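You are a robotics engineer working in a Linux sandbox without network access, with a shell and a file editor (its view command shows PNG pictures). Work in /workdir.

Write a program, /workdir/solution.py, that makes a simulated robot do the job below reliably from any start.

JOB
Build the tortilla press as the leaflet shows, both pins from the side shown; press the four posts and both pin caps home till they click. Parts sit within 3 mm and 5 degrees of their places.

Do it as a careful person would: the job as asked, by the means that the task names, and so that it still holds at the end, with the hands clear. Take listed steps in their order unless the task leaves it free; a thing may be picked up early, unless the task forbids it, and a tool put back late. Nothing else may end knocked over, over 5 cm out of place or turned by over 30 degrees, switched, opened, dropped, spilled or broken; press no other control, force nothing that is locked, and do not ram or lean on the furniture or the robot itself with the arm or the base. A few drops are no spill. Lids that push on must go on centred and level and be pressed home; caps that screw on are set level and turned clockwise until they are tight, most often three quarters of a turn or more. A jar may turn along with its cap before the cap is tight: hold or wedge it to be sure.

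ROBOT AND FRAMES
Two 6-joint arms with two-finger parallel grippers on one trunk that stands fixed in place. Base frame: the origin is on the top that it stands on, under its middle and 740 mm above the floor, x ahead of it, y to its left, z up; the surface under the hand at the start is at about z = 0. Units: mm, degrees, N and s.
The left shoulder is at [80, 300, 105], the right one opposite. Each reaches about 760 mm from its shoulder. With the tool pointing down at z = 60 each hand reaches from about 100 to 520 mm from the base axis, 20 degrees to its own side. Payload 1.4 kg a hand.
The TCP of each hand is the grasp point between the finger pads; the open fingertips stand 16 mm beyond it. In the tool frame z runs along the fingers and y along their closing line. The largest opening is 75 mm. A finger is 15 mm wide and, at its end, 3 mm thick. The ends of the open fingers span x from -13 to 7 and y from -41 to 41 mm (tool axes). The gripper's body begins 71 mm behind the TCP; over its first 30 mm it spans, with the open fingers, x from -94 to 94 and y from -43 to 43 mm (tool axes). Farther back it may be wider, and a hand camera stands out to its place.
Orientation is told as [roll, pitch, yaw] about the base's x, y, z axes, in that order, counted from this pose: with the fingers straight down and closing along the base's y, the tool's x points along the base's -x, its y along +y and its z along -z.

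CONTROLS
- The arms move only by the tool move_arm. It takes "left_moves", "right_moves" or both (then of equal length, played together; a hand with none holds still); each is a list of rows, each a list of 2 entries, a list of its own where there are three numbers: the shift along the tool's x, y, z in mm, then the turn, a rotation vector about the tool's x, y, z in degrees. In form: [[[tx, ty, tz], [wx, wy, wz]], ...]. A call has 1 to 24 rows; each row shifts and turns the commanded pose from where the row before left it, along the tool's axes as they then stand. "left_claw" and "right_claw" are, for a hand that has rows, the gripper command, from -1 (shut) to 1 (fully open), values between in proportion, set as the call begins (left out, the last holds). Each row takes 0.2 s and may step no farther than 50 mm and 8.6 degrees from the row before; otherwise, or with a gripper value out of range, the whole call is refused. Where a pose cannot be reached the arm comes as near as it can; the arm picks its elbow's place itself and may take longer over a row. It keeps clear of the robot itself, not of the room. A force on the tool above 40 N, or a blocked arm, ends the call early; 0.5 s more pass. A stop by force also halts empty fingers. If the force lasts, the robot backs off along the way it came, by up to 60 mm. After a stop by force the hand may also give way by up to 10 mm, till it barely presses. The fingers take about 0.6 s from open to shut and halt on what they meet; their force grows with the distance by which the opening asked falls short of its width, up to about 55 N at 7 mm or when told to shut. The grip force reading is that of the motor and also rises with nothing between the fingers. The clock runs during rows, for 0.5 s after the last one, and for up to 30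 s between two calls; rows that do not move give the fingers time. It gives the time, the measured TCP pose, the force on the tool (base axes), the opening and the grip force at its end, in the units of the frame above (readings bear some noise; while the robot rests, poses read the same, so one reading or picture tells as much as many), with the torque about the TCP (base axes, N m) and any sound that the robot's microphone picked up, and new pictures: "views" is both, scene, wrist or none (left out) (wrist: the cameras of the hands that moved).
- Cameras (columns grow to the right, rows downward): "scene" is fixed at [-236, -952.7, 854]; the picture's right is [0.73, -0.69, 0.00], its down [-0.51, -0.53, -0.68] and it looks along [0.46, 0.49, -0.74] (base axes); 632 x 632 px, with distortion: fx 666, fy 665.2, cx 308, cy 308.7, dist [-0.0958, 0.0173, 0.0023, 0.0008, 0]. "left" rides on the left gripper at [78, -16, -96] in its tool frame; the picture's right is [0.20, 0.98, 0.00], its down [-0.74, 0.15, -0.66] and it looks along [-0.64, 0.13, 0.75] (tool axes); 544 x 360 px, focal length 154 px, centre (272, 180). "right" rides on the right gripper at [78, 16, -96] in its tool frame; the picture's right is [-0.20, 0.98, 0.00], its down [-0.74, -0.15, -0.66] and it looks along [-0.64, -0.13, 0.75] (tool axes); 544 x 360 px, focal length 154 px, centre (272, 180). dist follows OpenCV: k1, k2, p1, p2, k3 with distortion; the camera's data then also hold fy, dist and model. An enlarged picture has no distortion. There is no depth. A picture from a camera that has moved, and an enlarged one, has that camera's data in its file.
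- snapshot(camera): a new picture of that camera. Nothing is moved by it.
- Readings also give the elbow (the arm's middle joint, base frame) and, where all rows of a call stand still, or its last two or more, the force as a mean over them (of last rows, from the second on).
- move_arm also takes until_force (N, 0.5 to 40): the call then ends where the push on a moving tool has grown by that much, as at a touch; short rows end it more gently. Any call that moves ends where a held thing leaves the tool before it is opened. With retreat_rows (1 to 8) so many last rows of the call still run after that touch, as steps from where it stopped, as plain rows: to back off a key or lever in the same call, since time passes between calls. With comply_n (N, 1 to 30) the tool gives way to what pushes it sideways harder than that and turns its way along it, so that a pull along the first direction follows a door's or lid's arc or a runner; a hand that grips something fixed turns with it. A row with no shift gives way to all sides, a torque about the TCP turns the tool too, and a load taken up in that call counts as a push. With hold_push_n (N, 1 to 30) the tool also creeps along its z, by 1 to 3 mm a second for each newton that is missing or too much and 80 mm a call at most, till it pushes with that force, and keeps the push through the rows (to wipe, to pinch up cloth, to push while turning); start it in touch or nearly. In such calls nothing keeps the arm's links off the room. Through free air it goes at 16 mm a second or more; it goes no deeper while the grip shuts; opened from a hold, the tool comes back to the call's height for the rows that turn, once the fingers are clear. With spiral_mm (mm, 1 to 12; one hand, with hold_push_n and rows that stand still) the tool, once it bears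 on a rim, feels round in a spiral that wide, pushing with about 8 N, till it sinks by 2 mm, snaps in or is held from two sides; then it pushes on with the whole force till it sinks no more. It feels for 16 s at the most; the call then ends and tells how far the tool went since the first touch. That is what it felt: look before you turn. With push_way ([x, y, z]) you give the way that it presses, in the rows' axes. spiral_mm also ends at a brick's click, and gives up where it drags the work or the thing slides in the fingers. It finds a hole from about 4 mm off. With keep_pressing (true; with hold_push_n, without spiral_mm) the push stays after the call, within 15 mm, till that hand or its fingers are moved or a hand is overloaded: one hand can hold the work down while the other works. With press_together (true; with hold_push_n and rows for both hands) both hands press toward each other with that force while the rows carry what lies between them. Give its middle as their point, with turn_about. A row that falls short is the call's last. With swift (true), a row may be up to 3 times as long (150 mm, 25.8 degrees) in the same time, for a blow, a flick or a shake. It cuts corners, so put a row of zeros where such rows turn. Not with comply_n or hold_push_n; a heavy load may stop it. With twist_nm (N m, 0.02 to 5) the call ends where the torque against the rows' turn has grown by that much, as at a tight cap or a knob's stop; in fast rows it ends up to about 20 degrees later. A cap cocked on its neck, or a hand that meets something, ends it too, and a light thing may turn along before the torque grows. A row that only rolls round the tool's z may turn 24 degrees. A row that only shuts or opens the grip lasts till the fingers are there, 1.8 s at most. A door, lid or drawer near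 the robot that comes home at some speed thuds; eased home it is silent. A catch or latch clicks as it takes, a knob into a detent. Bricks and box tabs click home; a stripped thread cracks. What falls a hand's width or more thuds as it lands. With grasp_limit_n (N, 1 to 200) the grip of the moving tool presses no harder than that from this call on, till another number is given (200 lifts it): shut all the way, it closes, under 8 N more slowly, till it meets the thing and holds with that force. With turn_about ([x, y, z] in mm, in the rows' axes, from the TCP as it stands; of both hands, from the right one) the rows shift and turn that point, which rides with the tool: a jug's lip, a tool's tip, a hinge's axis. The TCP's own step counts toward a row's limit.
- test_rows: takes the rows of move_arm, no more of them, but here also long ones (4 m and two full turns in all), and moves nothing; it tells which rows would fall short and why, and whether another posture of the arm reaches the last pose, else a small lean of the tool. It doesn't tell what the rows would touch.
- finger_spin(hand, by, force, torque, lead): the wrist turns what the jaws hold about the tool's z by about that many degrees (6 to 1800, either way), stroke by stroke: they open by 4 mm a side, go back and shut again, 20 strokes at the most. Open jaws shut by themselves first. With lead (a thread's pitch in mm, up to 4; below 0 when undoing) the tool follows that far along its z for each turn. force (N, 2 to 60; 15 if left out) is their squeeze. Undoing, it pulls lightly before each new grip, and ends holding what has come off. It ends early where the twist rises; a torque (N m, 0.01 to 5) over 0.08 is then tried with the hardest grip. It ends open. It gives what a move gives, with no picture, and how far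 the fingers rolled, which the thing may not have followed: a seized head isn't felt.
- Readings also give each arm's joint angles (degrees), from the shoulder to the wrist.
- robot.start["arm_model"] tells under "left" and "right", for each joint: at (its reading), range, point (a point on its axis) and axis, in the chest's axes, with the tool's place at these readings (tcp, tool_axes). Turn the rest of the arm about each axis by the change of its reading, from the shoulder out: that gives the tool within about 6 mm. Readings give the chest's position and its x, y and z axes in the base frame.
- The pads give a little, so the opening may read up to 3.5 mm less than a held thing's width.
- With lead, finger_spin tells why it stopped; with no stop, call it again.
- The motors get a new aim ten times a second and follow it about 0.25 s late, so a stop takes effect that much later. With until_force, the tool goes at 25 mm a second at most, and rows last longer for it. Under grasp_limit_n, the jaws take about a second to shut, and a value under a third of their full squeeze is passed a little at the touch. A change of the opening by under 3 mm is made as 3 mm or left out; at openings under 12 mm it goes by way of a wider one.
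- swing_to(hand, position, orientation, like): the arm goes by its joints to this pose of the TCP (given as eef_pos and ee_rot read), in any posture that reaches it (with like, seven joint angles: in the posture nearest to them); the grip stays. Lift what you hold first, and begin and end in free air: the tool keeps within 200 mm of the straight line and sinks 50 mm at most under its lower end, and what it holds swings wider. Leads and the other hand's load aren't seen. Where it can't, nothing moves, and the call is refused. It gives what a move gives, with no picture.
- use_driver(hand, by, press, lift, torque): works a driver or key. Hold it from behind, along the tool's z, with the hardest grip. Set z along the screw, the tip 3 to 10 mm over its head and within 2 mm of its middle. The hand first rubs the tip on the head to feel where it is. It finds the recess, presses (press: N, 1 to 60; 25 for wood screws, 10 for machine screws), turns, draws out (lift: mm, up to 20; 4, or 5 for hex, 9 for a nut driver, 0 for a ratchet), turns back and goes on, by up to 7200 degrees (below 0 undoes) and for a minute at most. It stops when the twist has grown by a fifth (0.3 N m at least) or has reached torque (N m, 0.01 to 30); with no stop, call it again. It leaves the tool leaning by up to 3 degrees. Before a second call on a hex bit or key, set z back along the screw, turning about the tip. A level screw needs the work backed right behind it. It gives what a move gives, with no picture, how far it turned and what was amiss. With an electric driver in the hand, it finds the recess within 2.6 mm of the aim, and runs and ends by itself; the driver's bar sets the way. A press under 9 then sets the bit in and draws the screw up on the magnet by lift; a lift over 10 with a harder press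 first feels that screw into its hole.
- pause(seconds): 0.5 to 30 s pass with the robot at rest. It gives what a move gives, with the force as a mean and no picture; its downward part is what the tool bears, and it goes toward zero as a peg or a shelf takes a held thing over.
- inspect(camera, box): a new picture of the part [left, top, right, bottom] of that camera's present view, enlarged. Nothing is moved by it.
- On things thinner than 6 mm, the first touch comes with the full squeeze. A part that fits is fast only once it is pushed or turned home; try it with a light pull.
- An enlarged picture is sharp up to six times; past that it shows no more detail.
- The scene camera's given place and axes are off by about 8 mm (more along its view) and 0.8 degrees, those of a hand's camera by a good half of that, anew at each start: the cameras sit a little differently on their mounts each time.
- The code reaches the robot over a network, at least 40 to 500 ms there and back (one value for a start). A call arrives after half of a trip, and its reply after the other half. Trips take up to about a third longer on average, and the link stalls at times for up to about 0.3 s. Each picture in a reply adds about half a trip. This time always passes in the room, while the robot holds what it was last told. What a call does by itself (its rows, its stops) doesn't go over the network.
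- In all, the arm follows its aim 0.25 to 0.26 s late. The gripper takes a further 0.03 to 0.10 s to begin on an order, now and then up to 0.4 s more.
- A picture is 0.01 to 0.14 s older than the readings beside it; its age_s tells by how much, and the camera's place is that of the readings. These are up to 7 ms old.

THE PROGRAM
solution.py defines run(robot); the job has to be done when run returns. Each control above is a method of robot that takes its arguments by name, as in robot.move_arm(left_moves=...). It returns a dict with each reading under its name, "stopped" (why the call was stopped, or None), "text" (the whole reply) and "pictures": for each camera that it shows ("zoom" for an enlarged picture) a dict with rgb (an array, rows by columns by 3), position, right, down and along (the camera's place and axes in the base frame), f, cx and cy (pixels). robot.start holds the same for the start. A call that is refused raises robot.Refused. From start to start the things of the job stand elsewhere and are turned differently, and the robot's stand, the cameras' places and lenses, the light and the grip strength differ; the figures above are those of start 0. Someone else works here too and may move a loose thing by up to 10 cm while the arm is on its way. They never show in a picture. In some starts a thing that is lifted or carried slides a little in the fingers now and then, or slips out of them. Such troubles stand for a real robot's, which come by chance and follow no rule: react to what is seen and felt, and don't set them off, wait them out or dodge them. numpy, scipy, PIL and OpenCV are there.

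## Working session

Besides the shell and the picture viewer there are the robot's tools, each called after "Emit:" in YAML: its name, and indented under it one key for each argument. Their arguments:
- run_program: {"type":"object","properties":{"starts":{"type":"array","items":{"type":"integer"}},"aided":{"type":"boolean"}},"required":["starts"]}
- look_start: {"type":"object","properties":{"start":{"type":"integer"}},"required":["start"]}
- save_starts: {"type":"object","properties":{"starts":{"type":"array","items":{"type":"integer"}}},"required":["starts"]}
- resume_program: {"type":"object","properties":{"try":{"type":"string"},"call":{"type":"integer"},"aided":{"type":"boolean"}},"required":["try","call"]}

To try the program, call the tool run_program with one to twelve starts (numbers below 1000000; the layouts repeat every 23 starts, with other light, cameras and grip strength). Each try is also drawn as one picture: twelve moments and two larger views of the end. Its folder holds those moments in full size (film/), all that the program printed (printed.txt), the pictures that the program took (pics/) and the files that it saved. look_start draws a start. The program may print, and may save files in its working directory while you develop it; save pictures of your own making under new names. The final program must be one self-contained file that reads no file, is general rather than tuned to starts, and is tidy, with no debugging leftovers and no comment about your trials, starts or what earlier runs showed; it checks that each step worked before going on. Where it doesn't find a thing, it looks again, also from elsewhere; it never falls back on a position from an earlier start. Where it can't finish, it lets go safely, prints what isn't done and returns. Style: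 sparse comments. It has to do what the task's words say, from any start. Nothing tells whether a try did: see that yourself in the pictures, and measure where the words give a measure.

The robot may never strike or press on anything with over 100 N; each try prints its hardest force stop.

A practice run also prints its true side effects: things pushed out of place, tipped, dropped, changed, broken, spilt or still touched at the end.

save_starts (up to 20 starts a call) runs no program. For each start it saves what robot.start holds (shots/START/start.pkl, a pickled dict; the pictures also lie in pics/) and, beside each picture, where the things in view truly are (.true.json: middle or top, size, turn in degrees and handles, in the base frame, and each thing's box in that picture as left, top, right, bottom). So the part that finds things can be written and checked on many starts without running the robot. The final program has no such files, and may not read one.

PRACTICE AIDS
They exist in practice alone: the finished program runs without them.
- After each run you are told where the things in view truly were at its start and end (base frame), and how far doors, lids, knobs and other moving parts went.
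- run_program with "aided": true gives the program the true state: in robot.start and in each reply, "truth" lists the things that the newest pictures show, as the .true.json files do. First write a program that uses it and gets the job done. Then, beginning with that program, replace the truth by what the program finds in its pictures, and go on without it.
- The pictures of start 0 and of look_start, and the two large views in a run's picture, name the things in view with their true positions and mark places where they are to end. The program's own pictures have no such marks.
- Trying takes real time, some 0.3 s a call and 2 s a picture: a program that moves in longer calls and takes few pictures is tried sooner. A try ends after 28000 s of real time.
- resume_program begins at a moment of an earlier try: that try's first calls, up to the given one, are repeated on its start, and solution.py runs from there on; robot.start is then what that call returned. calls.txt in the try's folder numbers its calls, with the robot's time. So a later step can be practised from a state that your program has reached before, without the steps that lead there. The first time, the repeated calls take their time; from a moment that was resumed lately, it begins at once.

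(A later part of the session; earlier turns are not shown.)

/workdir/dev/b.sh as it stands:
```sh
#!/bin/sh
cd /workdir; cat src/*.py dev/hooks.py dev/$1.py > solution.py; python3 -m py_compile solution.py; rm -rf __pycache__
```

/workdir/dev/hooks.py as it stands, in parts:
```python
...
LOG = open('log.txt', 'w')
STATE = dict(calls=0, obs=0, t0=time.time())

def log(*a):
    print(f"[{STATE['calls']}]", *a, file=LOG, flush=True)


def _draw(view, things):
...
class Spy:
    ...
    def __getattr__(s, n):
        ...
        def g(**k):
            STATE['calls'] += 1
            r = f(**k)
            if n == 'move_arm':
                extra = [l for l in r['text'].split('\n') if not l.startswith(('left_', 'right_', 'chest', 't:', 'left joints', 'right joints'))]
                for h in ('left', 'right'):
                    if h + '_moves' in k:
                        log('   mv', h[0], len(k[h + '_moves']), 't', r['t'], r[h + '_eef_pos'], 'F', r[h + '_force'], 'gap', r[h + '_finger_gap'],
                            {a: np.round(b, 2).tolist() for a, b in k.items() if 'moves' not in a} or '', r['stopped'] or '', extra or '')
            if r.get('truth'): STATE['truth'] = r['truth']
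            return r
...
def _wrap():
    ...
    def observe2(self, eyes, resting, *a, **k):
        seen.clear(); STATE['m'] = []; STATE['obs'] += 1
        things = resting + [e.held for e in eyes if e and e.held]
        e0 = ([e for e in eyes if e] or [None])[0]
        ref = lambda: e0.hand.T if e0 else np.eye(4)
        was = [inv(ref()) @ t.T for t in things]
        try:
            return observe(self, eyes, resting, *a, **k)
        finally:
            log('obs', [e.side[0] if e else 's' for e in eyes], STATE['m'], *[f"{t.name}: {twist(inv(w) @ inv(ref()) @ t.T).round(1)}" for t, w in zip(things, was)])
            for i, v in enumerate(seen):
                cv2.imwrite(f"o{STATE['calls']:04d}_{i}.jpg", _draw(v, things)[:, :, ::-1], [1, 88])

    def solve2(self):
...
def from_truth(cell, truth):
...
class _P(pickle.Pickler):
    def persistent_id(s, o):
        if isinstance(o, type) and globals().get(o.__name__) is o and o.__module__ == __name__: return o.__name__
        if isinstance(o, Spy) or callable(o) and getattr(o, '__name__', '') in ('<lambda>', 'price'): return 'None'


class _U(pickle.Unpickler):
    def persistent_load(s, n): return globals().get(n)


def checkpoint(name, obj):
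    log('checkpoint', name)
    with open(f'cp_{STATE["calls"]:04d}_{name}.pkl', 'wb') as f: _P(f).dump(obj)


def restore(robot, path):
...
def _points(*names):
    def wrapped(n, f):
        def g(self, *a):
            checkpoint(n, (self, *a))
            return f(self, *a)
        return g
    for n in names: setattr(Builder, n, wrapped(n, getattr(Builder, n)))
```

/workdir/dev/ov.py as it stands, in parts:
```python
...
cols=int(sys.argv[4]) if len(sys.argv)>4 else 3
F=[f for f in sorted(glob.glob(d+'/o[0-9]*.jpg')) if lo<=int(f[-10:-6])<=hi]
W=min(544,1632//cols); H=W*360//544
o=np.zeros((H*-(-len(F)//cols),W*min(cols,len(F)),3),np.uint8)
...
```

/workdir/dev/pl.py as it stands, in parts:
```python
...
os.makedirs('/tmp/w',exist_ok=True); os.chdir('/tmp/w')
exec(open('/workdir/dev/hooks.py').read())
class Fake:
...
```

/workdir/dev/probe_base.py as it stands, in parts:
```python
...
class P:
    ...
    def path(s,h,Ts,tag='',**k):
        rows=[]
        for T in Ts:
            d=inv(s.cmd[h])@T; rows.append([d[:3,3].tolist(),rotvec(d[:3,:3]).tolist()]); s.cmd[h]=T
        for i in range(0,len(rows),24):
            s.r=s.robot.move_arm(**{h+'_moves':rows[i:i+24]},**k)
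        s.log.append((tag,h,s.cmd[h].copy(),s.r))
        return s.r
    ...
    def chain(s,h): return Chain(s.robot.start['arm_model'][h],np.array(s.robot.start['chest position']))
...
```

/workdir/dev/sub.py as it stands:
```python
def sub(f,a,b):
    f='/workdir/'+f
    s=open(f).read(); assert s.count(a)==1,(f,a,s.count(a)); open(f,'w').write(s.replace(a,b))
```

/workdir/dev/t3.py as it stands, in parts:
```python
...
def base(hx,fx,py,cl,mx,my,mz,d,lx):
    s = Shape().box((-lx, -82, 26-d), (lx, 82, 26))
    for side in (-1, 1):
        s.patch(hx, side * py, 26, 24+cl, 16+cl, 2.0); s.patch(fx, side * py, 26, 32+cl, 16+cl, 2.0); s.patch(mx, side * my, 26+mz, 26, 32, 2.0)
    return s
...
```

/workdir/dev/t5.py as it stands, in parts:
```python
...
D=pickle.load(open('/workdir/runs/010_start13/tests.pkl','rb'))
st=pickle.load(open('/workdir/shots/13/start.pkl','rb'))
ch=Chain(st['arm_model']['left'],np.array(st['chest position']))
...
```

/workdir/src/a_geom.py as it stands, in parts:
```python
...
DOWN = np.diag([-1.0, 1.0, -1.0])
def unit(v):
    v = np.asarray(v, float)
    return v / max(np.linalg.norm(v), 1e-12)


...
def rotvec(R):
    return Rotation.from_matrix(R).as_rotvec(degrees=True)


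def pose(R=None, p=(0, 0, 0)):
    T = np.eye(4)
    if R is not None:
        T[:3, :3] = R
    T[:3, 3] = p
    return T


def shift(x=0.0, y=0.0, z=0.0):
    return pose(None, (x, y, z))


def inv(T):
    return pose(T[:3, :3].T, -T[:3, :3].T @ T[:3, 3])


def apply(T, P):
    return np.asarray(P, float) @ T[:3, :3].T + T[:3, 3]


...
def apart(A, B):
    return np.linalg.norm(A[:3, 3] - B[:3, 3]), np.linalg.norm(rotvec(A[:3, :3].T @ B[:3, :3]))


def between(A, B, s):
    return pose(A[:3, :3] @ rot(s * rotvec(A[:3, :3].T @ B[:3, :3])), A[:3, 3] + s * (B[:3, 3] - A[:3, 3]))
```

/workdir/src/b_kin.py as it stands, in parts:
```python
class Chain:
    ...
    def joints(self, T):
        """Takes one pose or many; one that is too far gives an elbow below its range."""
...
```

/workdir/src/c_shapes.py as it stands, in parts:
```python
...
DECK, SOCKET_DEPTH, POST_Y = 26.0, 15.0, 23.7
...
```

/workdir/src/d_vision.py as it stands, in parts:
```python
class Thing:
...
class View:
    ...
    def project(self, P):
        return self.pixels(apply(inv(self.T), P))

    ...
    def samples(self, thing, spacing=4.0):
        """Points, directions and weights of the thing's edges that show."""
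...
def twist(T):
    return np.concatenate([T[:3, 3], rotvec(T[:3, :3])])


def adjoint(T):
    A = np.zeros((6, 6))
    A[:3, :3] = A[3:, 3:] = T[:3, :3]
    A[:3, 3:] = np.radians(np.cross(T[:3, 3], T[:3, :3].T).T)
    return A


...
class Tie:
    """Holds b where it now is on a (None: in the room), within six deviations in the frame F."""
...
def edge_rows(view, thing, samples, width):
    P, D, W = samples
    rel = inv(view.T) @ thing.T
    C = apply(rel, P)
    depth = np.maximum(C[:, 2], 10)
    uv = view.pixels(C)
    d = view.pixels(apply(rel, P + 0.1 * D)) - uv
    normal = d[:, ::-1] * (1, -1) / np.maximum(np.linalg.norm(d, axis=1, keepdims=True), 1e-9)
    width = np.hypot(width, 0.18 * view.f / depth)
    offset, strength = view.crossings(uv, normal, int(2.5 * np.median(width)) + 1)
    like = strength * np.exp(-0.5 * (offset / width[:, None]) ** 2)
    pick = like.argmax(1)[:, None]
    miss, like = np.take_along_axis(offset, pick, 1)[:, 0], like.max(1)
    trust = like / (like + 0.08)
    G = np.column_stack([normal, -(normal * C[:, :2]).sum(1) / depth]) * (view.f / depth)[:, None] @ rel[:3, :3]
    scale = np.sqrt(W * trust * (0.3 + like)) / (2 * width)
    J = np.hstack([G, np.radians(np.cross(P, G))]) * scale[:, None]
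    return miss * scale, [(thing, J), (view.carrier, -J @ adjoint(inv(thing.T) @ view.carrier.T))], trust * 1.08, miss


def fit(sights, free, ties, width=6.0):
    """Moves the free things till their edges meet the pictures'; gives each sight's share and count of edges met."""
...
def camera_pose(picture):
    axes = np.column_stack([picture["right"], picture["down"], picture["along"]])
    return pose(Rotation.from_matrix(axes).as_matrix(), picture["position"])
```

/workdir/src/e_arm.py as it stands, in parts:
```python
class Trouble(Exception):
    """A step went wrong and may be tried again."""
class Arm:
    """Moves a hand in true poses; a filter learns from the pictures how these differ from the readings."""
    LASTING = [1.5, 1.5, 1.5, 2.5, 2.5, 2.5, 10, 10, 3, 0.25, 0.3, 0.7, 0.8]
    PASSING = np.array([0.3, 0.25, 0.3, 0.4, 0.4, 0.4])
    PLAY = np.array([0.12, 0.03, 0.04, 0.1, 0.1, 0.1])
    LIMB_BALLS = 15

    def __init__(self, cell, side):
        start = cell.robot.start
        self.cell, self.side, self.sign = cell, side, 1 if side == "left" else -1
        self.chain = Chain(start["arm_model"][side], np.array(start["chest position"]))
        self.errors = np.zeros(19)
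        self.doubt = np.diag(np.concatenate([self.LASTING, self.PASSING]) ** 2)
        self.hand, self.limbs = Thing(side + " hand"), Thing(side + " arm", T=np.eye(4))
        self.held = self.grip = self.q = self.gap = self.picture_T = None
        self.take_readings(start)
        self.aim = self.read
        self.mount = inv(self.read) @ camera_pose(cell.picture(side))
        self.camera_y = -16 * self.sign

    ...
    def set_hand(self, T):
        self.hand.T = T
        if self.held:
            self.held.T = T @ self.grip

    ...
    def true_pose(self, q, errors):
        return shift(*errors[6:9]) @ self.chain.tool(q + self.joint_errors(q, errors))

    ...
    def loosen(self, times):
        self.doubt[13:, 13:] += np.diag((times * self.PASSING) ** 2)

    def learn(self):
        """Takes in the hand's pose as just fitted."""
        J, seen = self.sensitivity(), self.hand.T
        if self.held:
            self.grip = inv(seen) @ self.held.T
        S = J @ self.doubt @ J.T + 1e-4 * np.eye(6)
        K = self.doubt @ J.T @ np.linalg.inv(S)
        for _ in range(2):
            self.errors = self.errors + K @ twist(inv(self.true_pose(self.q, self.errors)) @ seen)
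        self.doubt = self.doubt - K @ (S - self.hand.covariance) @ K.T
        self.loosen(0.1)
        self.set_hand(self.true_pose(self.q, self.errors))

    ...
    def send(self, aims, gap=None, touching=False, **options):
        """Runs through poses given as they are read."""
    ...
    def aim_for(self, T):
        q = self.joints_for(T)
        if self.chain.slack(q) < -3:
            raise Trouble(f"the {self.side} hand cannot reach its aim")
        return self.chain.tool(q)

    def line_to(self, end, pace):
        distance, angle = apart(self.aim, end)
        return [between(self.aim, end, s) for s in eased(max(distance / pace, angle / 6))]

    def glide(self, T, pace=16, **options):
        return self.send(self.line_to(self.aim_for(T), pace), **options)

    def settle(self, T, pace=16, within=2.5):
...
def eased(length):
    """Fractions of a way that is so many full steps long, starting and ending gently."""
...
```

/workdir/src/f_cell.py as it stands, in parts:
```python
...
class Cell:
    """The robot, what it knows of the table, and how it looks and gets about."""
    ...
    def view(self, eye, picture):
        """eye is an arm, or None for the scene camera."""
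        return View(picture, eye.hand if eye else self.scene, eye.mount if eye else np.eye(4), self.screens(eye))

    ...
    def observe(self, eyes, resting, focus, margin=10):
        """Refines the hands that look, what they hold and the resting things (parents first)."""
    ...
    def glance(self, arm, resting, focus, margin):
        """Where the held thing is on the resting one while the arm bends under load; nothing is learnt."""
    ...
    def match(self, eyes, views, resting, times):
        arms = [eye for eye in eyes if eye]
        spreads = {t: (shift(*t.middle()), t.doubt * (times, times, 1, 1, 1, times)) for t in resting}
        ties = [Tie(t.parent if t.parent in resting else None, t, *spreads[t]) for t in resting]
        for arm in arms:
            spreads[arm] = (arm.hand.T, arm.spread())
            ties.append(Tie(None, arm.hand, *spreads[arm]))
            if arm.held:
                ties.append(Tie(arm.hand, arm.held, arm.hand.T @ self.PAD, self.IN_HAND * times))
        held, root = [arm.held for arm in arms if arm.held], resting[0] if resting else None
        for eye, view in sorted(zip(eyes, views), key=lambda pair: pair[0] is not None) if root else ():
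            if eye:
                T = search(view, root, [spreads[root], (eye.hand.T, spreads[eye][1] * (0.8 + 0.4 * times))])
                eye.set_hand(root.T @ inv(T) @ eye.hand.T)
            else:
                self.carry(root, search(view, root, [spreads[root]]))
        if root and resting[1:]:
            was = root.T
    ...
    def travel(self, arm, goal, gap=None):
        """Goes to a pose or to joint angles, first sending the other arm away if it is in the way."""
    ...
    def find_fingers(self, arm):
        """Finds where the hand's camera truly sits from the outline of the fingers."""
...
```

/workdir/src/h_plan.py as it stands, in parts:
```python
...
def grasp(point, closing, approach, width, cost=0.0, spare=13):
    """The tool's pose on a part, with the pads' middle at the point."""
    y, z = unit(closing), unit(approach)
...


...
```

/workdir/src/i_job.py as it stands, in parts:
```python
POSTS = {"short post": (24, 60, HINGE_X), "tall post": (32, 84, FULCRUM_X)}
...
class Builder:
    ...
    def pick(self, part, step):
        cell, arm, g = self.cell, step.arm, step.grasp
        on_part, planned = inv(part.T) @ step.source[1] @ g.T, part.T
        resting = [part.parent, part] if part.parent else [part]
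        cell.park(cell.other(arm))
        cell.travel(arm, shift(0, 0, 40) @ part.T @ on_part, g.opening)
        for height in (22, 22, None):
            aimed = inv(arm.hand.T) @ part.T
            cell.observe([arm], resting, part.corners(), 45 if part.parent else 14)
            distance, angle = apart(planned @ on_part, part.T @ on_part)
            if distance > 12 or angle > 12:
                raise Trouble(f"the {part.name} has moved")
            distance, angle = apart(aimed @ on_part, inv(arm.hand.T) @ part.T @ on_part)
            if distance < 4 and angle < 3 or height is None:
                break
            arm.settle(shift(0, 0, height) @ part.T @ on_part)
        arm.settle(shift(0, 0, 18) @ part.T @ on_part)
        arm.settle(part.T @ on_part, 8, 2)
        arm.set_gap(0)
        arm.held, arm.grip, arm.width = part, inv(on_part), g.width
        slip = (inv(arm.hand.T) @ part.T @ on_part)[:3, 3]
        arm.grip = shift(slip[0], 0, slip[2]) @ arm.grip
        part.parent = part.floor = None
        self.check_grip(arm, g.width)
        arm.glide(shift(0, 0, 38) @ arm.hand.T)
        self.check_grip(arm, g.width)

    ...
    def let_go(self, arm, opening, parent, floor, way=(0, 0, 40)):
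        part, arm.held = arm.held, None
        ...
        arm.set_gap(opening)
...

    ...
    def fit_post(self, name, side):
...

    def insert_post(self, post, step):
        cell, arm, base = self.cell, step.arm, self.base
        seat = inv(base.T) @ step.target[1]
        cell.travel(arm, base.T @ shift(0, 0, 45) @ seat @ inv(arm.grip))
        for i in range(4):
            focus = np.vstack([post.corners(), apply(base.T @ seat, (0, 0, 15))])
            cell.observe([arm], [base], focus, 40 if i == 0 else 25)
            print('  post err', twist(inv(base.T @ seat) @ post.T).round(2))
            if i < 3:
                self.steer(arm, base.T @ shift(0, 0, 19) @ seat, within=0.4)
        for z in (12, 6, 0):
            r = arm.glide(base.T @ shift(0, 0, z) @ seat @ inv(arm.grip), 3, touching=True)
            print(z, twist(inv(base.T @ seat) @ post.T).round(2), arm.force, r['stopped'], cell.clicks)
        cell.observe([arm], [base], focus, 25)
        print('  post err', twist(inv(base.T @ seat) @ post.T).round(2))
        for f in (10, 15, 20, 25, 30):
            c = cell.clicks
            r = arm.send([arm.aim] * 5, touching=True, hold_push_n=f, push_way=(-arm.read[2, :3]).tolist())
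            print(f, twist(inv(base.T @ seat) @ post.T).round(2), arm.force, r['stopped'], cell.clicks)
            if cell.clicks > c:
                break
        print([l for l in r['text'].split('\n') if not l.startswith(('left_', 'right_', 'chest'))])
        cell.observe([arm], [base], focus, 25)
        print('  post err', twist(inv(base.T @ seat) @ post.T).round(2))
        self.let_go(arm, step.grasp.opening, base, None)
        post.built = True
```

View /workdir/dev/o.jpg

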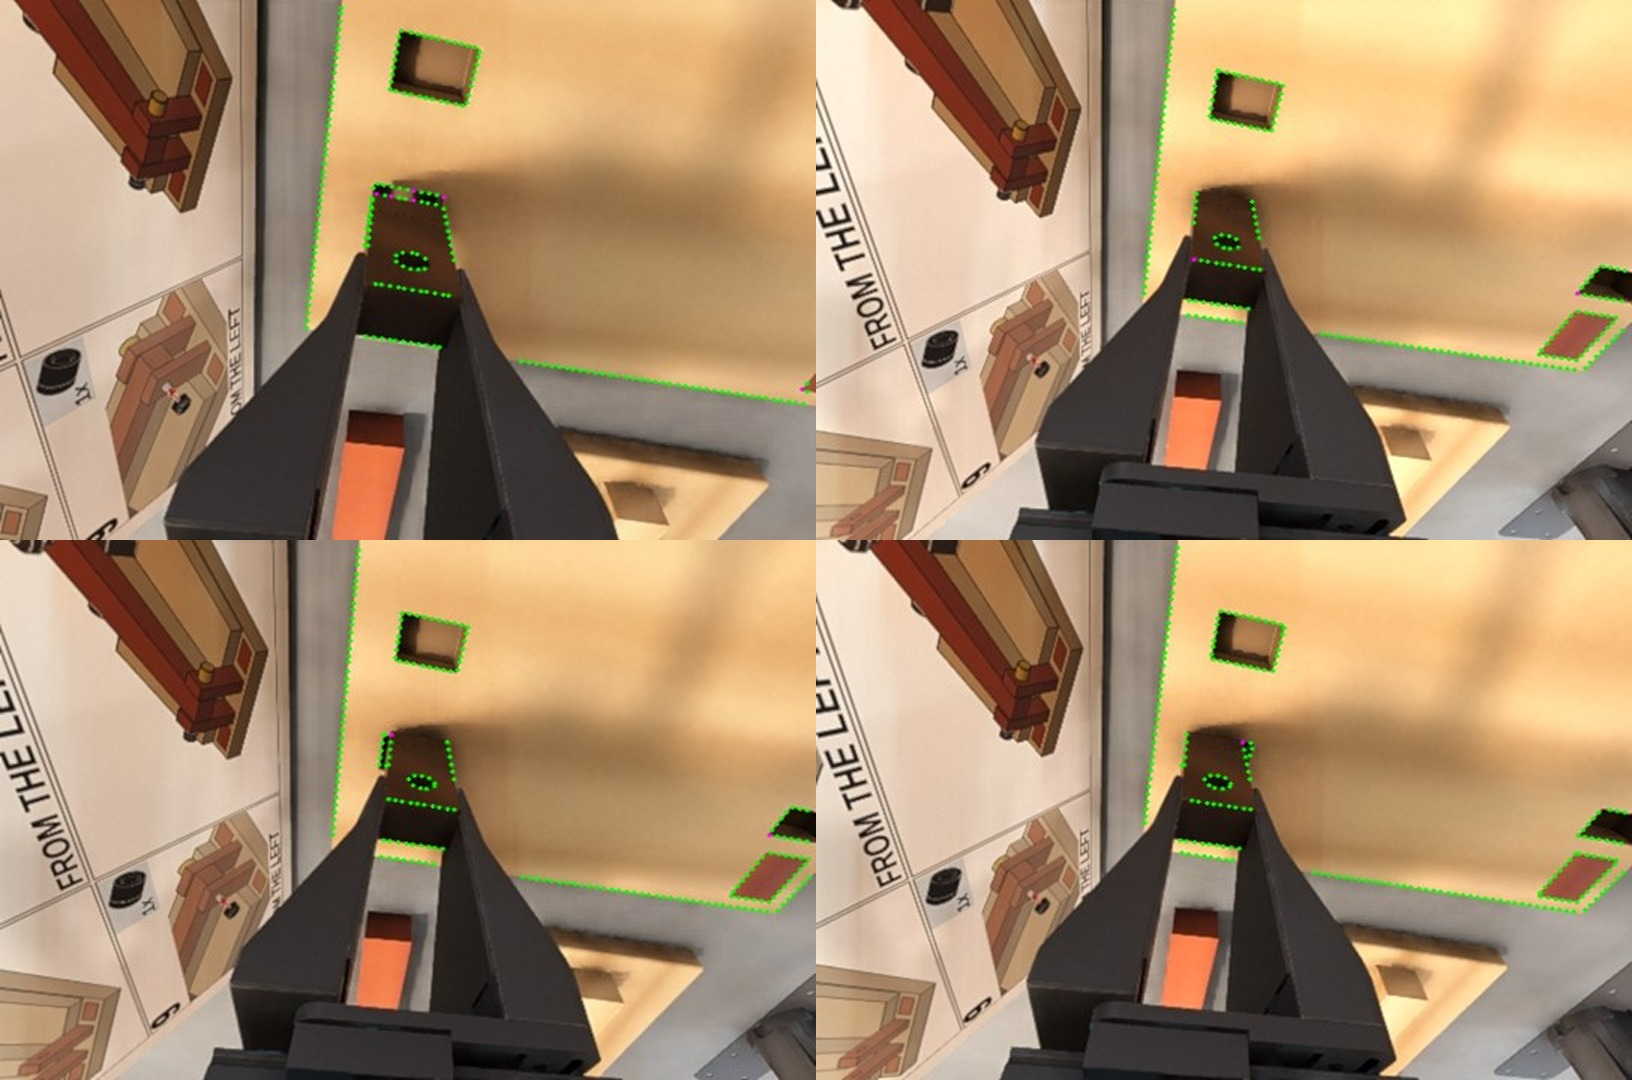

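```bash
cd /workdir; head -62 runs/015_start13/log.txt | cut -c1-230; ls runs/015_start13/pics | head -50 | tr '\n' ' '
```

```text
[2]    mv l 2 t 1.8 [398.7, 297.3, 132.7] F [-0.3, -0.6, 0.7] gap 24.0 {'left_claw': -0.36}  
[3] fingers left True [ 1.31 -2.   -4.81  0.05 -0.54  0.24]
[5]    mv r 2 t 4.7 [399.5, -298.2, 131.0] F [-0.7, -0.4, -0.5] gap 24.2 {'right_claw': -0.36}  
[6] fingers right True [-2.91 -1.61 -3.95  0.02  0.38  0.29]
[6] plan short post 25.5 0.3s | l w24/37 tilt 15>15 to [339. 118.  46.] | l w24/37 tilt 30>-60 to [305.  64.  79.] | l w24/37 tilt 7>7 to [440.  95.  69.]
[7]    mv r 10 t 9.1 [193.1, -488.7, 190.5] F [2.0, -2.3, 3.5] gap 24.2   
[8]    mv l 9 t 11.8 [155.5, 194.7, 61.7] F [2.7, -2.3, 0.7] gap 37.0 {'left_claw': -0.01}  
[9] obs ['l'] ['0.90 short post'] short post: [ 6.9 -0.5  2.9  0.2  1.1  1.2]
[10]    mv l 3 t 13.8 [149.4, 194.3, 43.6] F [1.5, -0.1, 0.0] gap 37.0   
[11] obs ['l'] ['0.91 short post'] short post: [ 0.5  0.2 -0.4  0.1 -0.3 -0.8]
[12]    mv l 1 t 15.4 [148.5, 193.2, 38.8] F [-0.1, 0.3, 1.5] gap 37.0   
[13]    mv l 4 t 17.1 [148.5, 193.0, 20.3] F [0.0, 0.3, 1.1] gap 37.0   
[14]    mv l 2 t 18.5 [148.3, 193.2, 20.1] F [0.5, -0.3, 2.9] gap 23.2 {'left_claw': -1.0}  
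[15]    mv l 5 t 20.3 [148.5, 192.9, 55.2] F [0.0, 0.0, -1.8] gap 23.2   
[16]    mv l 12 t 23.6 [330.6, 115.4, 85.3] F [0.9, -1.7, 0.7] gap 23.2   
[17] obs ['l'] ['0.89 short post'] press base: [ 2.1  2.7 -0.6 -1.4  1.9  1.4] short post: [-0.3  0.6  0.6  0.2  0.2  0.3]
[18]    mv l 5 t 26.2 [335.4, 120.7, 52.2] F [2.1, -2.2, -0.1] gap 23.2   
[19] obs ['l'] ['0.94 short post'] press base: [ 0.4  0.5 -0.4 -0.   0.1  0. ] short post: [-0.2  0.2  0.   0.3  0.1 -0.3]
[20]    mv l 5 t 28.7 [336.3, 121.0, 44.2] F [-0.1, 0.7, 1.7] gap 23.2   
[21]    mv l 2 t 30.1 [336.3, 121.3, 42.8] F [-2.2, 2.8, 0.1] gap 37.2 {'left_claw': -0.01}  
[22]    mv l 6 t 32.1 [336.8, 121.6, 81.7] F [0.2, -1.3, -0.5] gap 37.2   
[22] plan short post 18.1 0.1s | l w24/37 tilt 30>-60 to [307. 120.  79.] | l w24/37 tilt 7>8 to [442.  98.  69.]
[23]    mv l 24 t 38.1 [339.4, 141.7, 117.3] F [5.1, -0.5, 0.9] gap 37.2 {'left_claw': -0.01}  
[24]    mv l 3 t 39.5 [347.3, 144.1, 90.7] F [0.1, -0.4, 1.8] gap 37.2 {'left_claw': -0.01}  
[25] obs ['l'] ['0.93 short post'] press base: [ 1.8 -2.1  1.3 -0.3  0.8  0.2] short post: [-2.3  1.2 -0.1  0.7 -0.2  0.7]
[26]    mv l 3 t 41.6 [351.1, 144.6, 69.2] F [1.1, -0.8, 1.9] gap 37.2   
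[27]    mv l 4 t 43.2 [352.1, 142.7, 51.4] F [0.0, -0.5, 1.3] gap 37.2   
[28]    mv l 2 t 44.7 [351.9, 142.4, 50.9] F [-2.6, 0.7, -0.2] gap 23.2 {'left_claw': -1.0}  
[29]    mv l 5 t 46.5 [351.8, 142.8, 87.1] F [1.0, -0.3, -2.5] gap 23.2   
[30]    mv l 19 t 51.2 [303.0, 122.1, 114.2] F [-1.1, 0.3, 1.6] gap 23.2   
[31] obs ['l'] ['0.83 short post'] press base: [ 1.3 -1.4  2.2 -0.4 -0.4 -0.1] short post: [ 0.3 -1.1 -2.9 -0.5 -0.2  0.6]
[32]    mv l 4 t 53.6 [302.2, 120.2, 86.1] F [0.0, 0.6, 1.2] gap 23.2   
[33] obs ['l'] ['0.86 short post'] press base: [-0.7 -0.4  0.  -0.1 -0.   0.1] short post: [ 0.   0.2 -0.   0.5  0.   0.4]
[34]    mv l 5 t 56.0 [301.9, 120.4, 77.4] F [-0.6, 3.6, 1.4] gap 23.2   
[35]    mv l 2 t 57.4 [302.0, 120.3, 77.1] F [0.0, 0.1, 0.6] gap 37.2 {'left_claw': -0.01}  
[36]    mv l 6 t 59.4 [301.8, 120.8, 115.2] F [0.3, -1.1, -2.6] gap 37.2   
[36] plan short post 9.0 0.0s | l w24/37 tilt 8>8 to [442.  98.  69.]
[37]    mv l 24 t 65.4 [309.2, 138.8, 154.3] F [-2.0, 2.4, -1.7] gap 37.2 {'left_claw': -0.01}  
[38]    mv l 4 t 67.0 [311.5, 126.7, 125.2] F [1.6, -2.0, 1.6] gap 37.2 {'left_claw': -0.01}  
[39] obs ['l'] ['0.92 short post'] press base: [-0.  -0.8  0.5 -0.4  0.4  0.1] short post: [-0.9  1.5  0.2  0.8  0.2  0.3]
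[40]    mv l 4 t 69.3 [311.8, 125.6, 102.4] F [-0.7, -0.6, 2.8] gap 37.2   
[41]    mv l 1 t 70.3 [311.2, 124.7, 102.2] F [0.1, 0.3, 1.1] gap 37.2   
[42]    mv l 4 t 71.9 [310.9, 124.0, 82.9] F [0.3, -0.4, 2.2] gap 37.2   
[43]    mv l 2 t 73.3 [310.5, 123.5, 82.6] F [-0.3, 0.0, 2.0] gap 23.2 {'left_claw': -1.0}  
[44]    mv l 5 t 75.1 [309.8, 123.6, 118.6] F [-0.1, 0.7, -2.0] gap 23.2   
[44] checkpoint insert_post
[45]    mv l 24 t 81.0 [358.2, 95.6, 118.1] F [2.8, -1.2, 0.1] gap 23.2   
[46]    mv l 9 t 83.6 [440.7, 96.7, 118.5] F [-0.6, 0.6, -1.0] gap 23.2   
[47] obs ['l'] ['0.90 short post'] press base: [ 0.1 -0.6 -1.4  0.  -0.1 -0.1] short post: [ 0.1  1.8 -1.4 -0.2 -0.1 -0.1]
[48]    mv l 4 t 85.9 [439.8, 92.9, 93.6] F [1.5, 0.1, 1.6] gap 23.2   
[49] obs ['l'] ['0.88 short post'] press base: [-1.2 -1.2  0.   0.   0.1 -0.1] short post: [-0.4  0.2 -0.8 -0.3  0.3 -0.1]
[50]    mv l 6 t 88.6 [439.0, 91.2, 87.1] F [3.2, 0.9, 8.9] gap 23.2   
[51] obs ['l'] ['0.94 short post'] press base: [-0.2  0.  -0.8  0.1 -0.1 -0.1] short post: [-0.1 -0.3 -0.5 -0.6  0.1  0. ]
[52]    mv l 7 t 91.5 [439.4, 91.2, 107.1] F [-1.9, -0.8, -1.4] gap 23.2   
[53]    mv l 3 t 92.9 [438.1, 91.7, 95.8] F [1.8, 0.4, 1.0] gap 23.2   
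[54] obs ['l'] ['0.92 short post'] press base: [ 0.1 -0.  -0.4  0.1 -0.1 -0.1] short post: [ 0.3  0.3 -0.1  0.2 -0.4 -0.1]
[55]    mv l 6 t 95.6 [439.5, 92.1, 83.3] F [1.8, -0.3, 1.9] gap 23.2   
[56] obs ['l'] ['0.91 short post'] press base: [-0.1 -0.3  0.1 -0.1 -0.1 -0.1] short post: [-0.  -0.2 -0.1 -0.3 -0.   0. ]
[57]    mv l 6 t 98.3 [439.0, 91.8, 103.8] F [0.6, 0.8, -0.8] gap 23.2   
[58]    mv l 3 t 99.7 [439.6, 92.6, 96.7] F [1.5, -0.8, 1.2] gap 23.2   
[59] obs ['l'] ['0.94 short post'] press base: [ 0.8  0.6  0.   0.  -0.1  0. ] short post: [-0.   0.6 -0.4  0.3 -0.   0. ]
[60]    mv l 6 t 102.4 [439.9, 93.1, 84.5] F [1.7, -0.4, 1.6] gap 23.2   
000_left.json 000_left.png 000_right.json 000_right.png 000_scene.json 000_scene.png 001_zoom.json 001_zoom.png 003_zoom.json 003_zoom.png 004_zoom.json 004_zoom.png 006_zoom.json 006_zoom.png 011_zoom.json 011_zoom.png 013_zoom.json 013_zoom.png 021_zoom.json 021_zoom.png 023_zoom.json 023_zoom.png 031_zoom.json 031_zoom.png 039_zoom.json 039_zoom.png 041_zoom.json 041_zoom.png 049_zoom.json 049_zoom.png 059_zoom.json 059_zoom.png 061_zoom.json 061_zoom.png 064_zoom.json 064_zoom.png 068_zoom.json 068_zoom.png 070_zoom.json 070_zoom.png 074_zoom.json 074_zoom.png 076_zoom.json 076_zoom.png 080_zoom.json 080_zoom.png 083_zoom.json 083_zoom.png 087_zoom.json 087_zoom.png 
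```

```bash
cd /workdir; python3 - <<'E'
import cv2,numpy as np,glob
F=sorted(glob.glob('runs/015_start13/pics/*.png'),key=lambda f:int(f.split('/')[-1].split('_')[0]))
print(len(F))
g=lambda i,x0,y0: cv2.resize((255*(cv2.imread(F[i])[y0:y0+130,x0:x0+130]/255.)**0.7).astype(np.uint8),None,fx=4,fy=4,interpolation=cv2.INTER_CUBIC)
cv2.imwrite('dev/o.jpg',np.vstack([np.hstack([g(-14,220,0),g(-14,210,110),g(-13,210,110)]),np.hstack([g(-1,210,110),g(-3,210,110),g(-7,210,110)])]),[1,92])
E
```

```text
38
```

View /workdir/dev/o.jpg

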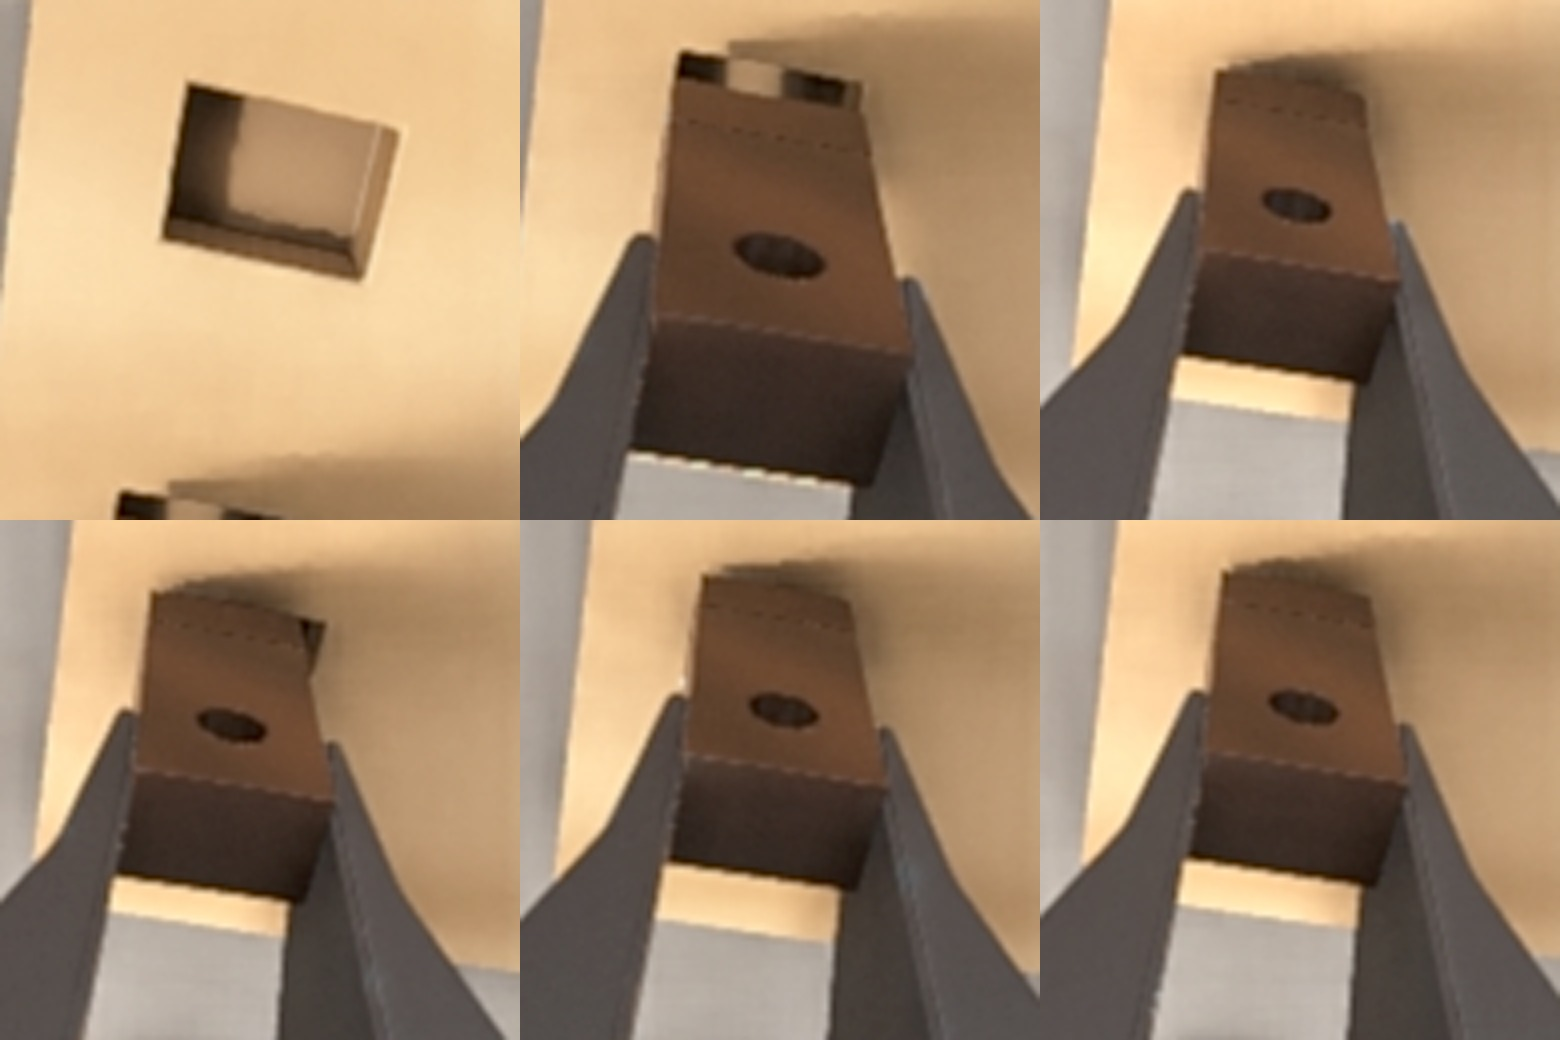

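```bash
cd /workdir; cat dev/c.py; cat > dev/t7.py <<'E'
import sys,glob,json,os
os.chdir('/tmp')
exec(''.join(open(f).read() for f in sorted(glob.glob('/workdir/src/*.py')))+open('/workdir/dev/hooks.py').read())
class R: start={}; Refused=Exception
F=sorted(glob.glob('/workdir/runs/015_start13/pics/*_zoom.png'),key=lambda f:int(f.split('/')[-1].split('_')[0]))
def pic(f):
    j=json.load(open(f[:-4]+'.json')); j['rgb']=cv2.imread(f)[:,:,::-1].copy(); return j
for k in (-13,-11,-9,-7,-3,-1):
    b,post,step=restore(R,'015*/cp_*'); cell=b.cell; arm=step.arm; base=b.base
    nominal=inv(pose(Rotation.from_euler('xyz',[0,0,0],degrees=True).as_matrix()))
    st=pickle.load(open('/workdir/shots/13/start.pkl','rb'))
    R0=Rotation.from_euler('xyz',st['left_ee_rot'],degrees=True).as_matrix()@DOWN
    m0=inv(pose(R0,st['left_eef_pos']))@camera_pose(st['pictures']['left'])
    p=pic(F[k]); arm.read=camera_pose(p)@inv(m0); arm.q=arm.chain.joints(arm.read); arm.set_hand(arm.true_pose(arm.q,arm.errors)); arm.loosen(3)
    v=cell.view(arm,p); seat=inv(base.T)@step.target[1]
    g0=arm.grip
    cell.match([arm],[v],[base],1)
    T=inv(base.T)@post.T; free=T[:3,3]-seat[:3,3]
    post.T=shift(0,0,15.05-free[2])@post.T
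    ties=[Tie(None,base,base.T,[.01]*6),Tie(None,arm.hand,arm.hand.T,[3]*6),Tie(base,post,pose(None,post.T[:3,3]),[5,5,.01,2,2,2])]
    fit([(v,base),(v,post)],[post,arm.hand],ties,8)
    T=inv(base.T)@post.T
    print('free',free.round(1),'pinned',(T[:3,3]-seat[:3,3]).round(1),rotvec(T[:3,:3]@seat[:3,:3].T).round(1),'grip change',twist(inv(g0)@inv(arm.hand.T)@post.T).round(1))
    s=v.samples(post,2); _,_,tr,miss=edge_rows(v,post,s,1.0); P,D,W=s
    uv=v.project(apply(post.T,P)); d=v.project(apply(post.T,P+.1*D))-uv; n=d[:,::-1]*(1,-1); n/=np.linalg.norm(n,axis=1,keepdims=True)
    ppm=v.f/apply(inv(v.T)@post.T,P)[:,2]
    G={}
    for i in range(len(P)):
        if tr[i]<.5: continue
        ax=np.abs(D[i]).argmax(); key='ring' if W[i]>1.5 else tuple('*' if a==ax else round(float(P[i,a]),1) for a in range(3))
        c=v.project(apply(post.T,(0,P[i,1],45) if key=='ring' else (0,0,30)))
        G.setdefault(key,[]).append(miss[i]*np.sign(n[i]@(uv[i]-c))/ppm[i])
    print('   ',{k:(round(float(np.mean(x)),2),len(x)) for k,x in G.items()})
E
python3 dev/t7.py
```

```text
import sys,pickle,glob
sys.path.insert(0,'/workdir/src')
from a_geom import *
np.set_printoptions(precision=1,suppress=True,linewidth=200)
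def rd(r,h):
    return pose(Rotation.from_euler('xyz',r[h+'_ee_rot'],degrees=True).as_matrix()@DOWN, r[h+'_eef_pos'])
def last(pat='*'):
    return sorted(glob.glob('/workdir/runs/'+pat))[-1]
def sheet(ims,cols,name,size=None):
    ims=[i[:,:,::-1] for i in ims]
    if size: ims=[cv2.resize(i,None,fx=size/max(i.shape[:2]),fy=size/max(i.shape[:2]),interpolation=cv2.INTER_AREA) for i in ims]
    H=max(i.shape[0] for i in ims); W=max(i.shape[1] for i in ims)
    o=np.zeros((H*-(-len(ims)//cols),W*cols,3),np.uint8)
    for k,i in enumerate(ims): o[k//cols*H:k//cols*H+i.shape[0],k%cols*W:k%cols*W+i.shape[1]]=i
    cv2.imwrite('/workdir/dev/'+name,o,[1,90])
for _f in sorted(glob.glob('/workdir/src/[b-z]_*.py')): exec(compile(open(_f).read(),_f,'exec'))
def draw(view,things,k=1,gain=1):
    im=cv2.resize(np.ascontiguousarray(view.rgb),None,fx=k,fy=k,interpolation=cv2.INTER_CUBIC)
    if gain!=1: im=np.uint8(255*(im/255.)**(1/gain))
    for t in things:
        s=view.samples(t)
        if len(s[0])<1: continue
        tr=edge_rows(view,t,s,0.8)[2]
        for u,w in zip(view.project(apply(t.T,s[0])),tr):
            cv2.circle(im,tuple(int(v) for v in ((u+.5)*k-.5)*16),16,(0,255,0) if w>.5 else (255,0,255),-1,cv2.LINE_AA,4)
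    return im
free [ 1.2 -2.  14.1] pinned [ 1.2 -2.2 15. ] [1.  0.5 0.1] grip change [ 0.   1.4 -0.4 -0.   0.2  0.1]
    {('*', -8.0, 1.5): (-0.41, 14), ('*', -8.0, 60.0): (0.35, 22), ('*', 8.0, 60.0): (-0.38, 21), (12.0, '*', 1.5): (-0.11, 11), (-12.0, '*', 60.0): (-0.21, 1), (12.0, '*', 60.0): (-0.09, 1), (-12.0, -8.0, '*'): (-0.02, 21), (12.0, -8.0, '*'): (0.14, 18), (12.0, 8.0, '*'): (-0.38, 2), 'ring': (-0.05, 21)}
free [ 2.4  2.7 14.2] pinned [ 2.5  2.5 15. ] [ 1.1 -0.1  0.6] grip change [-0.   1.5 -0.4 -0.   0.2  0.5]
    {('*', -8.0, 1.5): (-0.06, 15), ('*', -8.0, 60.0): (0.33, 23), ('*', 8.0, 60.0): (-0.41, 20), (12.0, '*', 1.5): (-0.09, 11), (-12.0, '*', 60.0): (-0.09, 1), (12.0, '*', 60.0): (-0.09, 2), (-12.0, -8.0, '*'): (0.03, 18), (12.0, -8.0, '*'): (0.21, 18), (12.0, 8.0, '*'): (-0.2, 1), 'ring': (-0.1, 21)}
free [-1.7 -3.3 14.1] pinned [-1.6 -3.6 15. ] [ 0.6 -0.3 -0.9] grip change [ 0.3  1.3 -0.6 -0.3 -0.1 -0.7]
    {('*', -8.0, 1.5): (-0.78, 8), ('*', -8.0, 60.0): (0.31, 23), ('*', 8.0, 60.0): (-0.37, 21), (12.0, '*', 1.5): (0.19, 10), (12.0, '*', 60.0): (0.05, 2), (-12.0, -8.0, '*'): (-0.04, 20), (12.0, -8.0, '*'): (-0.21, 17), (12.0, 8.0, '*'): (0.11, 1), 'ring': (-0.05, 22)}
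free [ 1.7 -3.1 13.9] pinned [ 1.7 -3.4 15. ] [1.2 0.5 0.2] grip change [ 0.1  1.4 -0.4 -0.1  0.1  0.2]
    {('*', -8.0, 1.5): (-0.17, 8), ('*', -8.0, 60.0): (0.33, 23), ('*', 8.0, 60.0): (-0.39, 22), (12.0, '*', 1.5): (-0.17, 11), (-12.0, '*', 60.0): (0.31, 1), (12.0, '*', 60.0): (-0.03, 1), (-12.0, -8.0, '*'): (-0.06, 21), (12.0, -8.0, '*'): (0.13, 20), (12.0, 8.0, '*'): (-0.28, 2), 'ring': (-0.08, 22)}
free [ 1.  -5.3 14. ] pinned [ 1.  -5.6 15. ] [0.  0.1 0.5] grip change [ 0.2  1.1 -0.4 -0.4  0.   0.2]
    {('*', -8.0, 1.5): (-0.39, 3), ('*', -8.0, 60.0): (0.33, 24), ('*', 8.0, 60.0): (-0.37, 21), (12.0, '*', 1.5): (-0.14, 11), (-12.0, '*', 60.0): (0.29, 1), (12.0, '*', 60.0): (-0.01, 1), (-12.0, -8.0, '*'): (-0.03, 21), (12.0, -8.0, '*'): (0.17, 18), (12.0, 8.0, '*'): (-0.28, 3), 'ring': (-0.08, 22)}
free [ 5.2 -0.9 13.9] pinned [ 5.2 -1.1 15. ] [ 1.9 -0.3  0.1] grip change [ 0.1  1.6 -0.3  0.1  0.1  0.1]
    {('*', -8.0, 1.5): (-0.53, 9), ('*', -8.0, 60.0): (0.36, 24), ('*', 8.0, 60.0): (-0.37, 21), (12.0, '*', 1.5): (-0.18, 11), (-12.0, '*', 60.0): (0.11, 1), (12.0, '*', 60.0): (0.01, 2), (-12.0, -8.0, '*'): (-0.1, 17), (12.0, -8.0, '*'): (0.12, 18), (12.0, 8.0, '*'): (-0.34, 2), 'ring': (-0.08, 21)}
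```

```bash
cd /workdir; df -h . | tail -1; cat > /tmp/e.py <<'E'
import sys; sys.path.insert(0,'/workdir/dev')
from sub import sub
sub('src/d_vision.py',"""    return miss * scale, [(thing, J), (view.carrier, -J @ adjoint(inv(thing.T) @ view.carrier.T))], trust * 1.08, miss
""","""    r = miss * scale
    # Outlines may all look a little too wide or too narrow, which must not be taken for distance.
    swell = 0.2 * view.f / depth * scale * np.sign(((uv - uv.mean(0)) * normal).sum(1))
    damp = (1 - (1 + swell @ swell) ** -0.5) / (swell @ swell + 1e-9)
    r, J = r - damp * swell * (swell @ r), J - damp * np.outer(swell, swell @ J)
    return r, [(thing, J), (view.carrier, -J @ adjoint(inv(thing.T) @ view.carrier.T))], trust * 1.08, miss
""")
sub('src/e_arm.py',"self.held = self.grip = self.q = self.gap = self.picture_T = None","self.held = self.grip = self.first_grip = self.width = self.q = self.gap = None")
sub('src/e_arm.py',"""            self.grip = inv(seen) @ self.held.T
""","""            self.grip = inv(seen) @ self.held.T
            distance, angle = apart(inv(self.grip) @ Cell.PAD, inv(self.first_grip) @ Cell.PAD)
            if distance > 3.5 or angle > 4:
                self.first_grip = self.grip
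""")
sub('src/e_arm.py',"""    def line_to(self, end, pace):
        distance, angle = apart(self.aim, end)
        return [between(self.aim, end, s) for s in eased(max(distance / pace, angle / 6))]

    def glide(self, T, pace=16, **options):
        return self.send(self.line_to(self.aim_for(T), pace), **options)
""","""    def lines(self, poses, pace):
        aims = [self.aim]
        for end in map(self.aim_for, poses):
            start, (distance, angle) = aims[-1], apart(aims[-1], end)
            aims += [between(start, end, s) for s in eased(max(distance / pace, angle / 6))]
        return aims[1:]

    def glide(self, T, pace=16, **options):
        return self.send(self.lines([T], pace), **options)

    def arrive(self, T, back):
        \"\"\"Always comes in from the same side, so that the lag of the joints repeats and is made up for.\"\"\"
        around = 4 * unit(np.cross(Z, T[:3, 3] - self.chain.foot))
        if self.send(self.lines([shift(*(back + around)) @ T, shift(*0.3 * back) @ T, T], 12))["stopped"]:
            raise Trouble(f"the {self.side} hand was stopped")
        self.aim = self.read
""")
sub('src/f_cell.py',"""                ties.append(Tie(arm.hand, arm.held, arm.hand.T @ self.PAD, self.IN_HAND * times))
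""","""                first = Thing(T=arm.hand.T @ arm.first_grip)
                ties.append(Tie(arm.hand, first, arm.hand.T @ self.PAD, self.IN_HAND * times))
                ties[-1].b = arm.held
""")
sub('src/i_job.py',"        arm.grip = shift(slip[0], 0, slip[2]) @ arm.grip\n","        arm.grip = arm.first_grip = shift(slip[0], 0, slip[2]) @ arm.grip\n")
s=open('/workdir/src/i_job.py').read()
s=s[:s.index("    def insert_post")]+'''    def miss(self, part, seat):
        """How far the part is from a seat, in the axes of the base."""
        T = inv(self.base.T) @ part.T
        return np.concatenate([T[:3, 3] - seat[:3, 3], rotvec(T[:3, :3] @ seat[:3, :3].T)])

    def insert_post(self, post, step):
        cell, arm, base = self.cell, step.arm, self.base
        seat = inv(base.T) @ step.target[1]

        def above(z):
            return base.T @ shift(0, 0, z) @ seat @ inv(arm.grip)

        def focus():
            return apply(base.T @ seat, [(0, 0, 15), (0, 0, 60)])

        cell.travel(arm, above(45))
        cell.observe([arm], [base], focus(), 70)
        for _ in range(10):
            for _ in range(3):
                arm.arrive(above(SOCKET_DEPTH + 3.5), 12 * Z)
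                log('arrived', self.miss(post, seat))
                if np.abs(self.miss(post, seat)[:2]).max() < 1.2:
                    break
            cell.observe([arm], [base], focus(), 70)
            log('seen', self.miss(post, seat))
            if np.abs(self.miss(post, seat)[:2]).max() > 1.2:
                continue
            arm.glide(above(7), 4, touching=True)
            log('down', self.miss(post, seat), arm.force)
            if self.miss(post, seat)[2] < 10:
                break
            log('RIM', twist(inv(seat) @ cell.glance(arm, base, focus(), 70)))
        clicks = cell.clicks
        for z in (4, 2, 0, -2, -4, -6, -8, -10, -13, -16):
            r = arm.glide(above(z), 4, touching=True)
            log(z, self.miss(post, seat), arm.force, twist(inv(seat) @ cell.glance(arm, base, focus(), 70)))
            if cell.clicks > clicks or r['stopped']:
                break
        arm.glide(above(0), 4, touching=True)
        self.let_go(arm, step.grasp.opening, base, None)
        post.T, post.built = base.T @ seat, True
'''
open('/workdir/src/i_job.py','w').write(s)
sub('dev/hooks.py',"""        if isinstance(o, Spy) or""","""        if isinstance(o, Shape) and hasattr(o, 'key'): return o.key
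        if isinstance(o, np.ndarray) and o.ndim == 3 and o.dtype == np.uint8: return ('_blank', o.shape)
        if isinstance(o, Spy) or""")
sub('dev/hooks.py',"""    def persistent_load(s, n): return globals().get(n)
""","""    def persistent_load(s, n): return globals().get(n) if isinstance(n, str) else globals()[n[0]](*n[1])


def _blank(*shape): return np.zeros(shape, np.uint8)


def _keyed(n, f):
    def g(*a):
        s = f(*a); s.key = (n, a); return s
    return g


for _n in [n for n in list(globals()) if n.endswith('_shape') and n != 'finger_shape']: globals()[_n] = _keyed(_n, globals()[_n])
""")
sub('dev/hooks.py',"""        try:
            return observe(self, eyes, resting, *a, **k)
""","""        if DUMP:
            with open(f"obs/{STATE['calls'] + len(eyes):04d}.pkl", 'wb') as f: _P(f).dump((self, eyes, resting, a, k))
        try:
            return observe(self, eyes, resting, *a, **k)
""")
sub('dev/hooks.py',"""                cv2.imwrite(f"o{STATE['calls']:04d}_{i}.jpg", _draw(v, things)[:, :, ::-1], [1, 88])
""","""                cv2.imwrite(f"obs/o{STATE['calls']:04d}_{i}.jpg", _draw(v, things)[:, :, ::-1], [1, 88])
            if DUMP:
                with open(f"obs/{STATE['calls']:04d}.pics", 'wb') as f: pickle.dump(STATE['pics'][-len(seen):], f)
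""")
sub('dev/hooks.py',"""            if r.get('truth')""","""            if n == 'inspect': STATE['pics'] = STATE['pics'][-3:] + [{a: b for a, b in r['pictures']['zoom'].items() if a != 'rgb'}]
            if r.get('truth')""")
sub('dev/hooks.py',"STATE = dict(calls=0, obs=0, t0=time.time())","STATE = dict(calls=0, obs=0, t0=time.time(), pics=[])\nDUMP = True")
sub('dev/ov.py',"d+'/o[0-9]*.jpg'","d+'/obs/o[0-9]*.jpg'")
E
python3 /tmp/e.py; cat > dev/m2.py <<'E'
def run(robot):
    _wrap(); _points('insert_post', 'fit_post')
    cell = Cell(Spy(robot))
    from_truth(cell, robot.start['truth'])
    for arm in cell.arms: cell.find_fingers(arm)
    b = Builder(cell)
    try:
        for name in POSTS:
            for side in (1, -1):
                b.fit_post(name, side)
        checkpoint('end', (b,))
    except Exception:
        traceback.print_exc(file=sys.stdout)
E
sh dev/b.sh m2
```

```text
/dev/vda        252G  1.7G   80G   3% /
```

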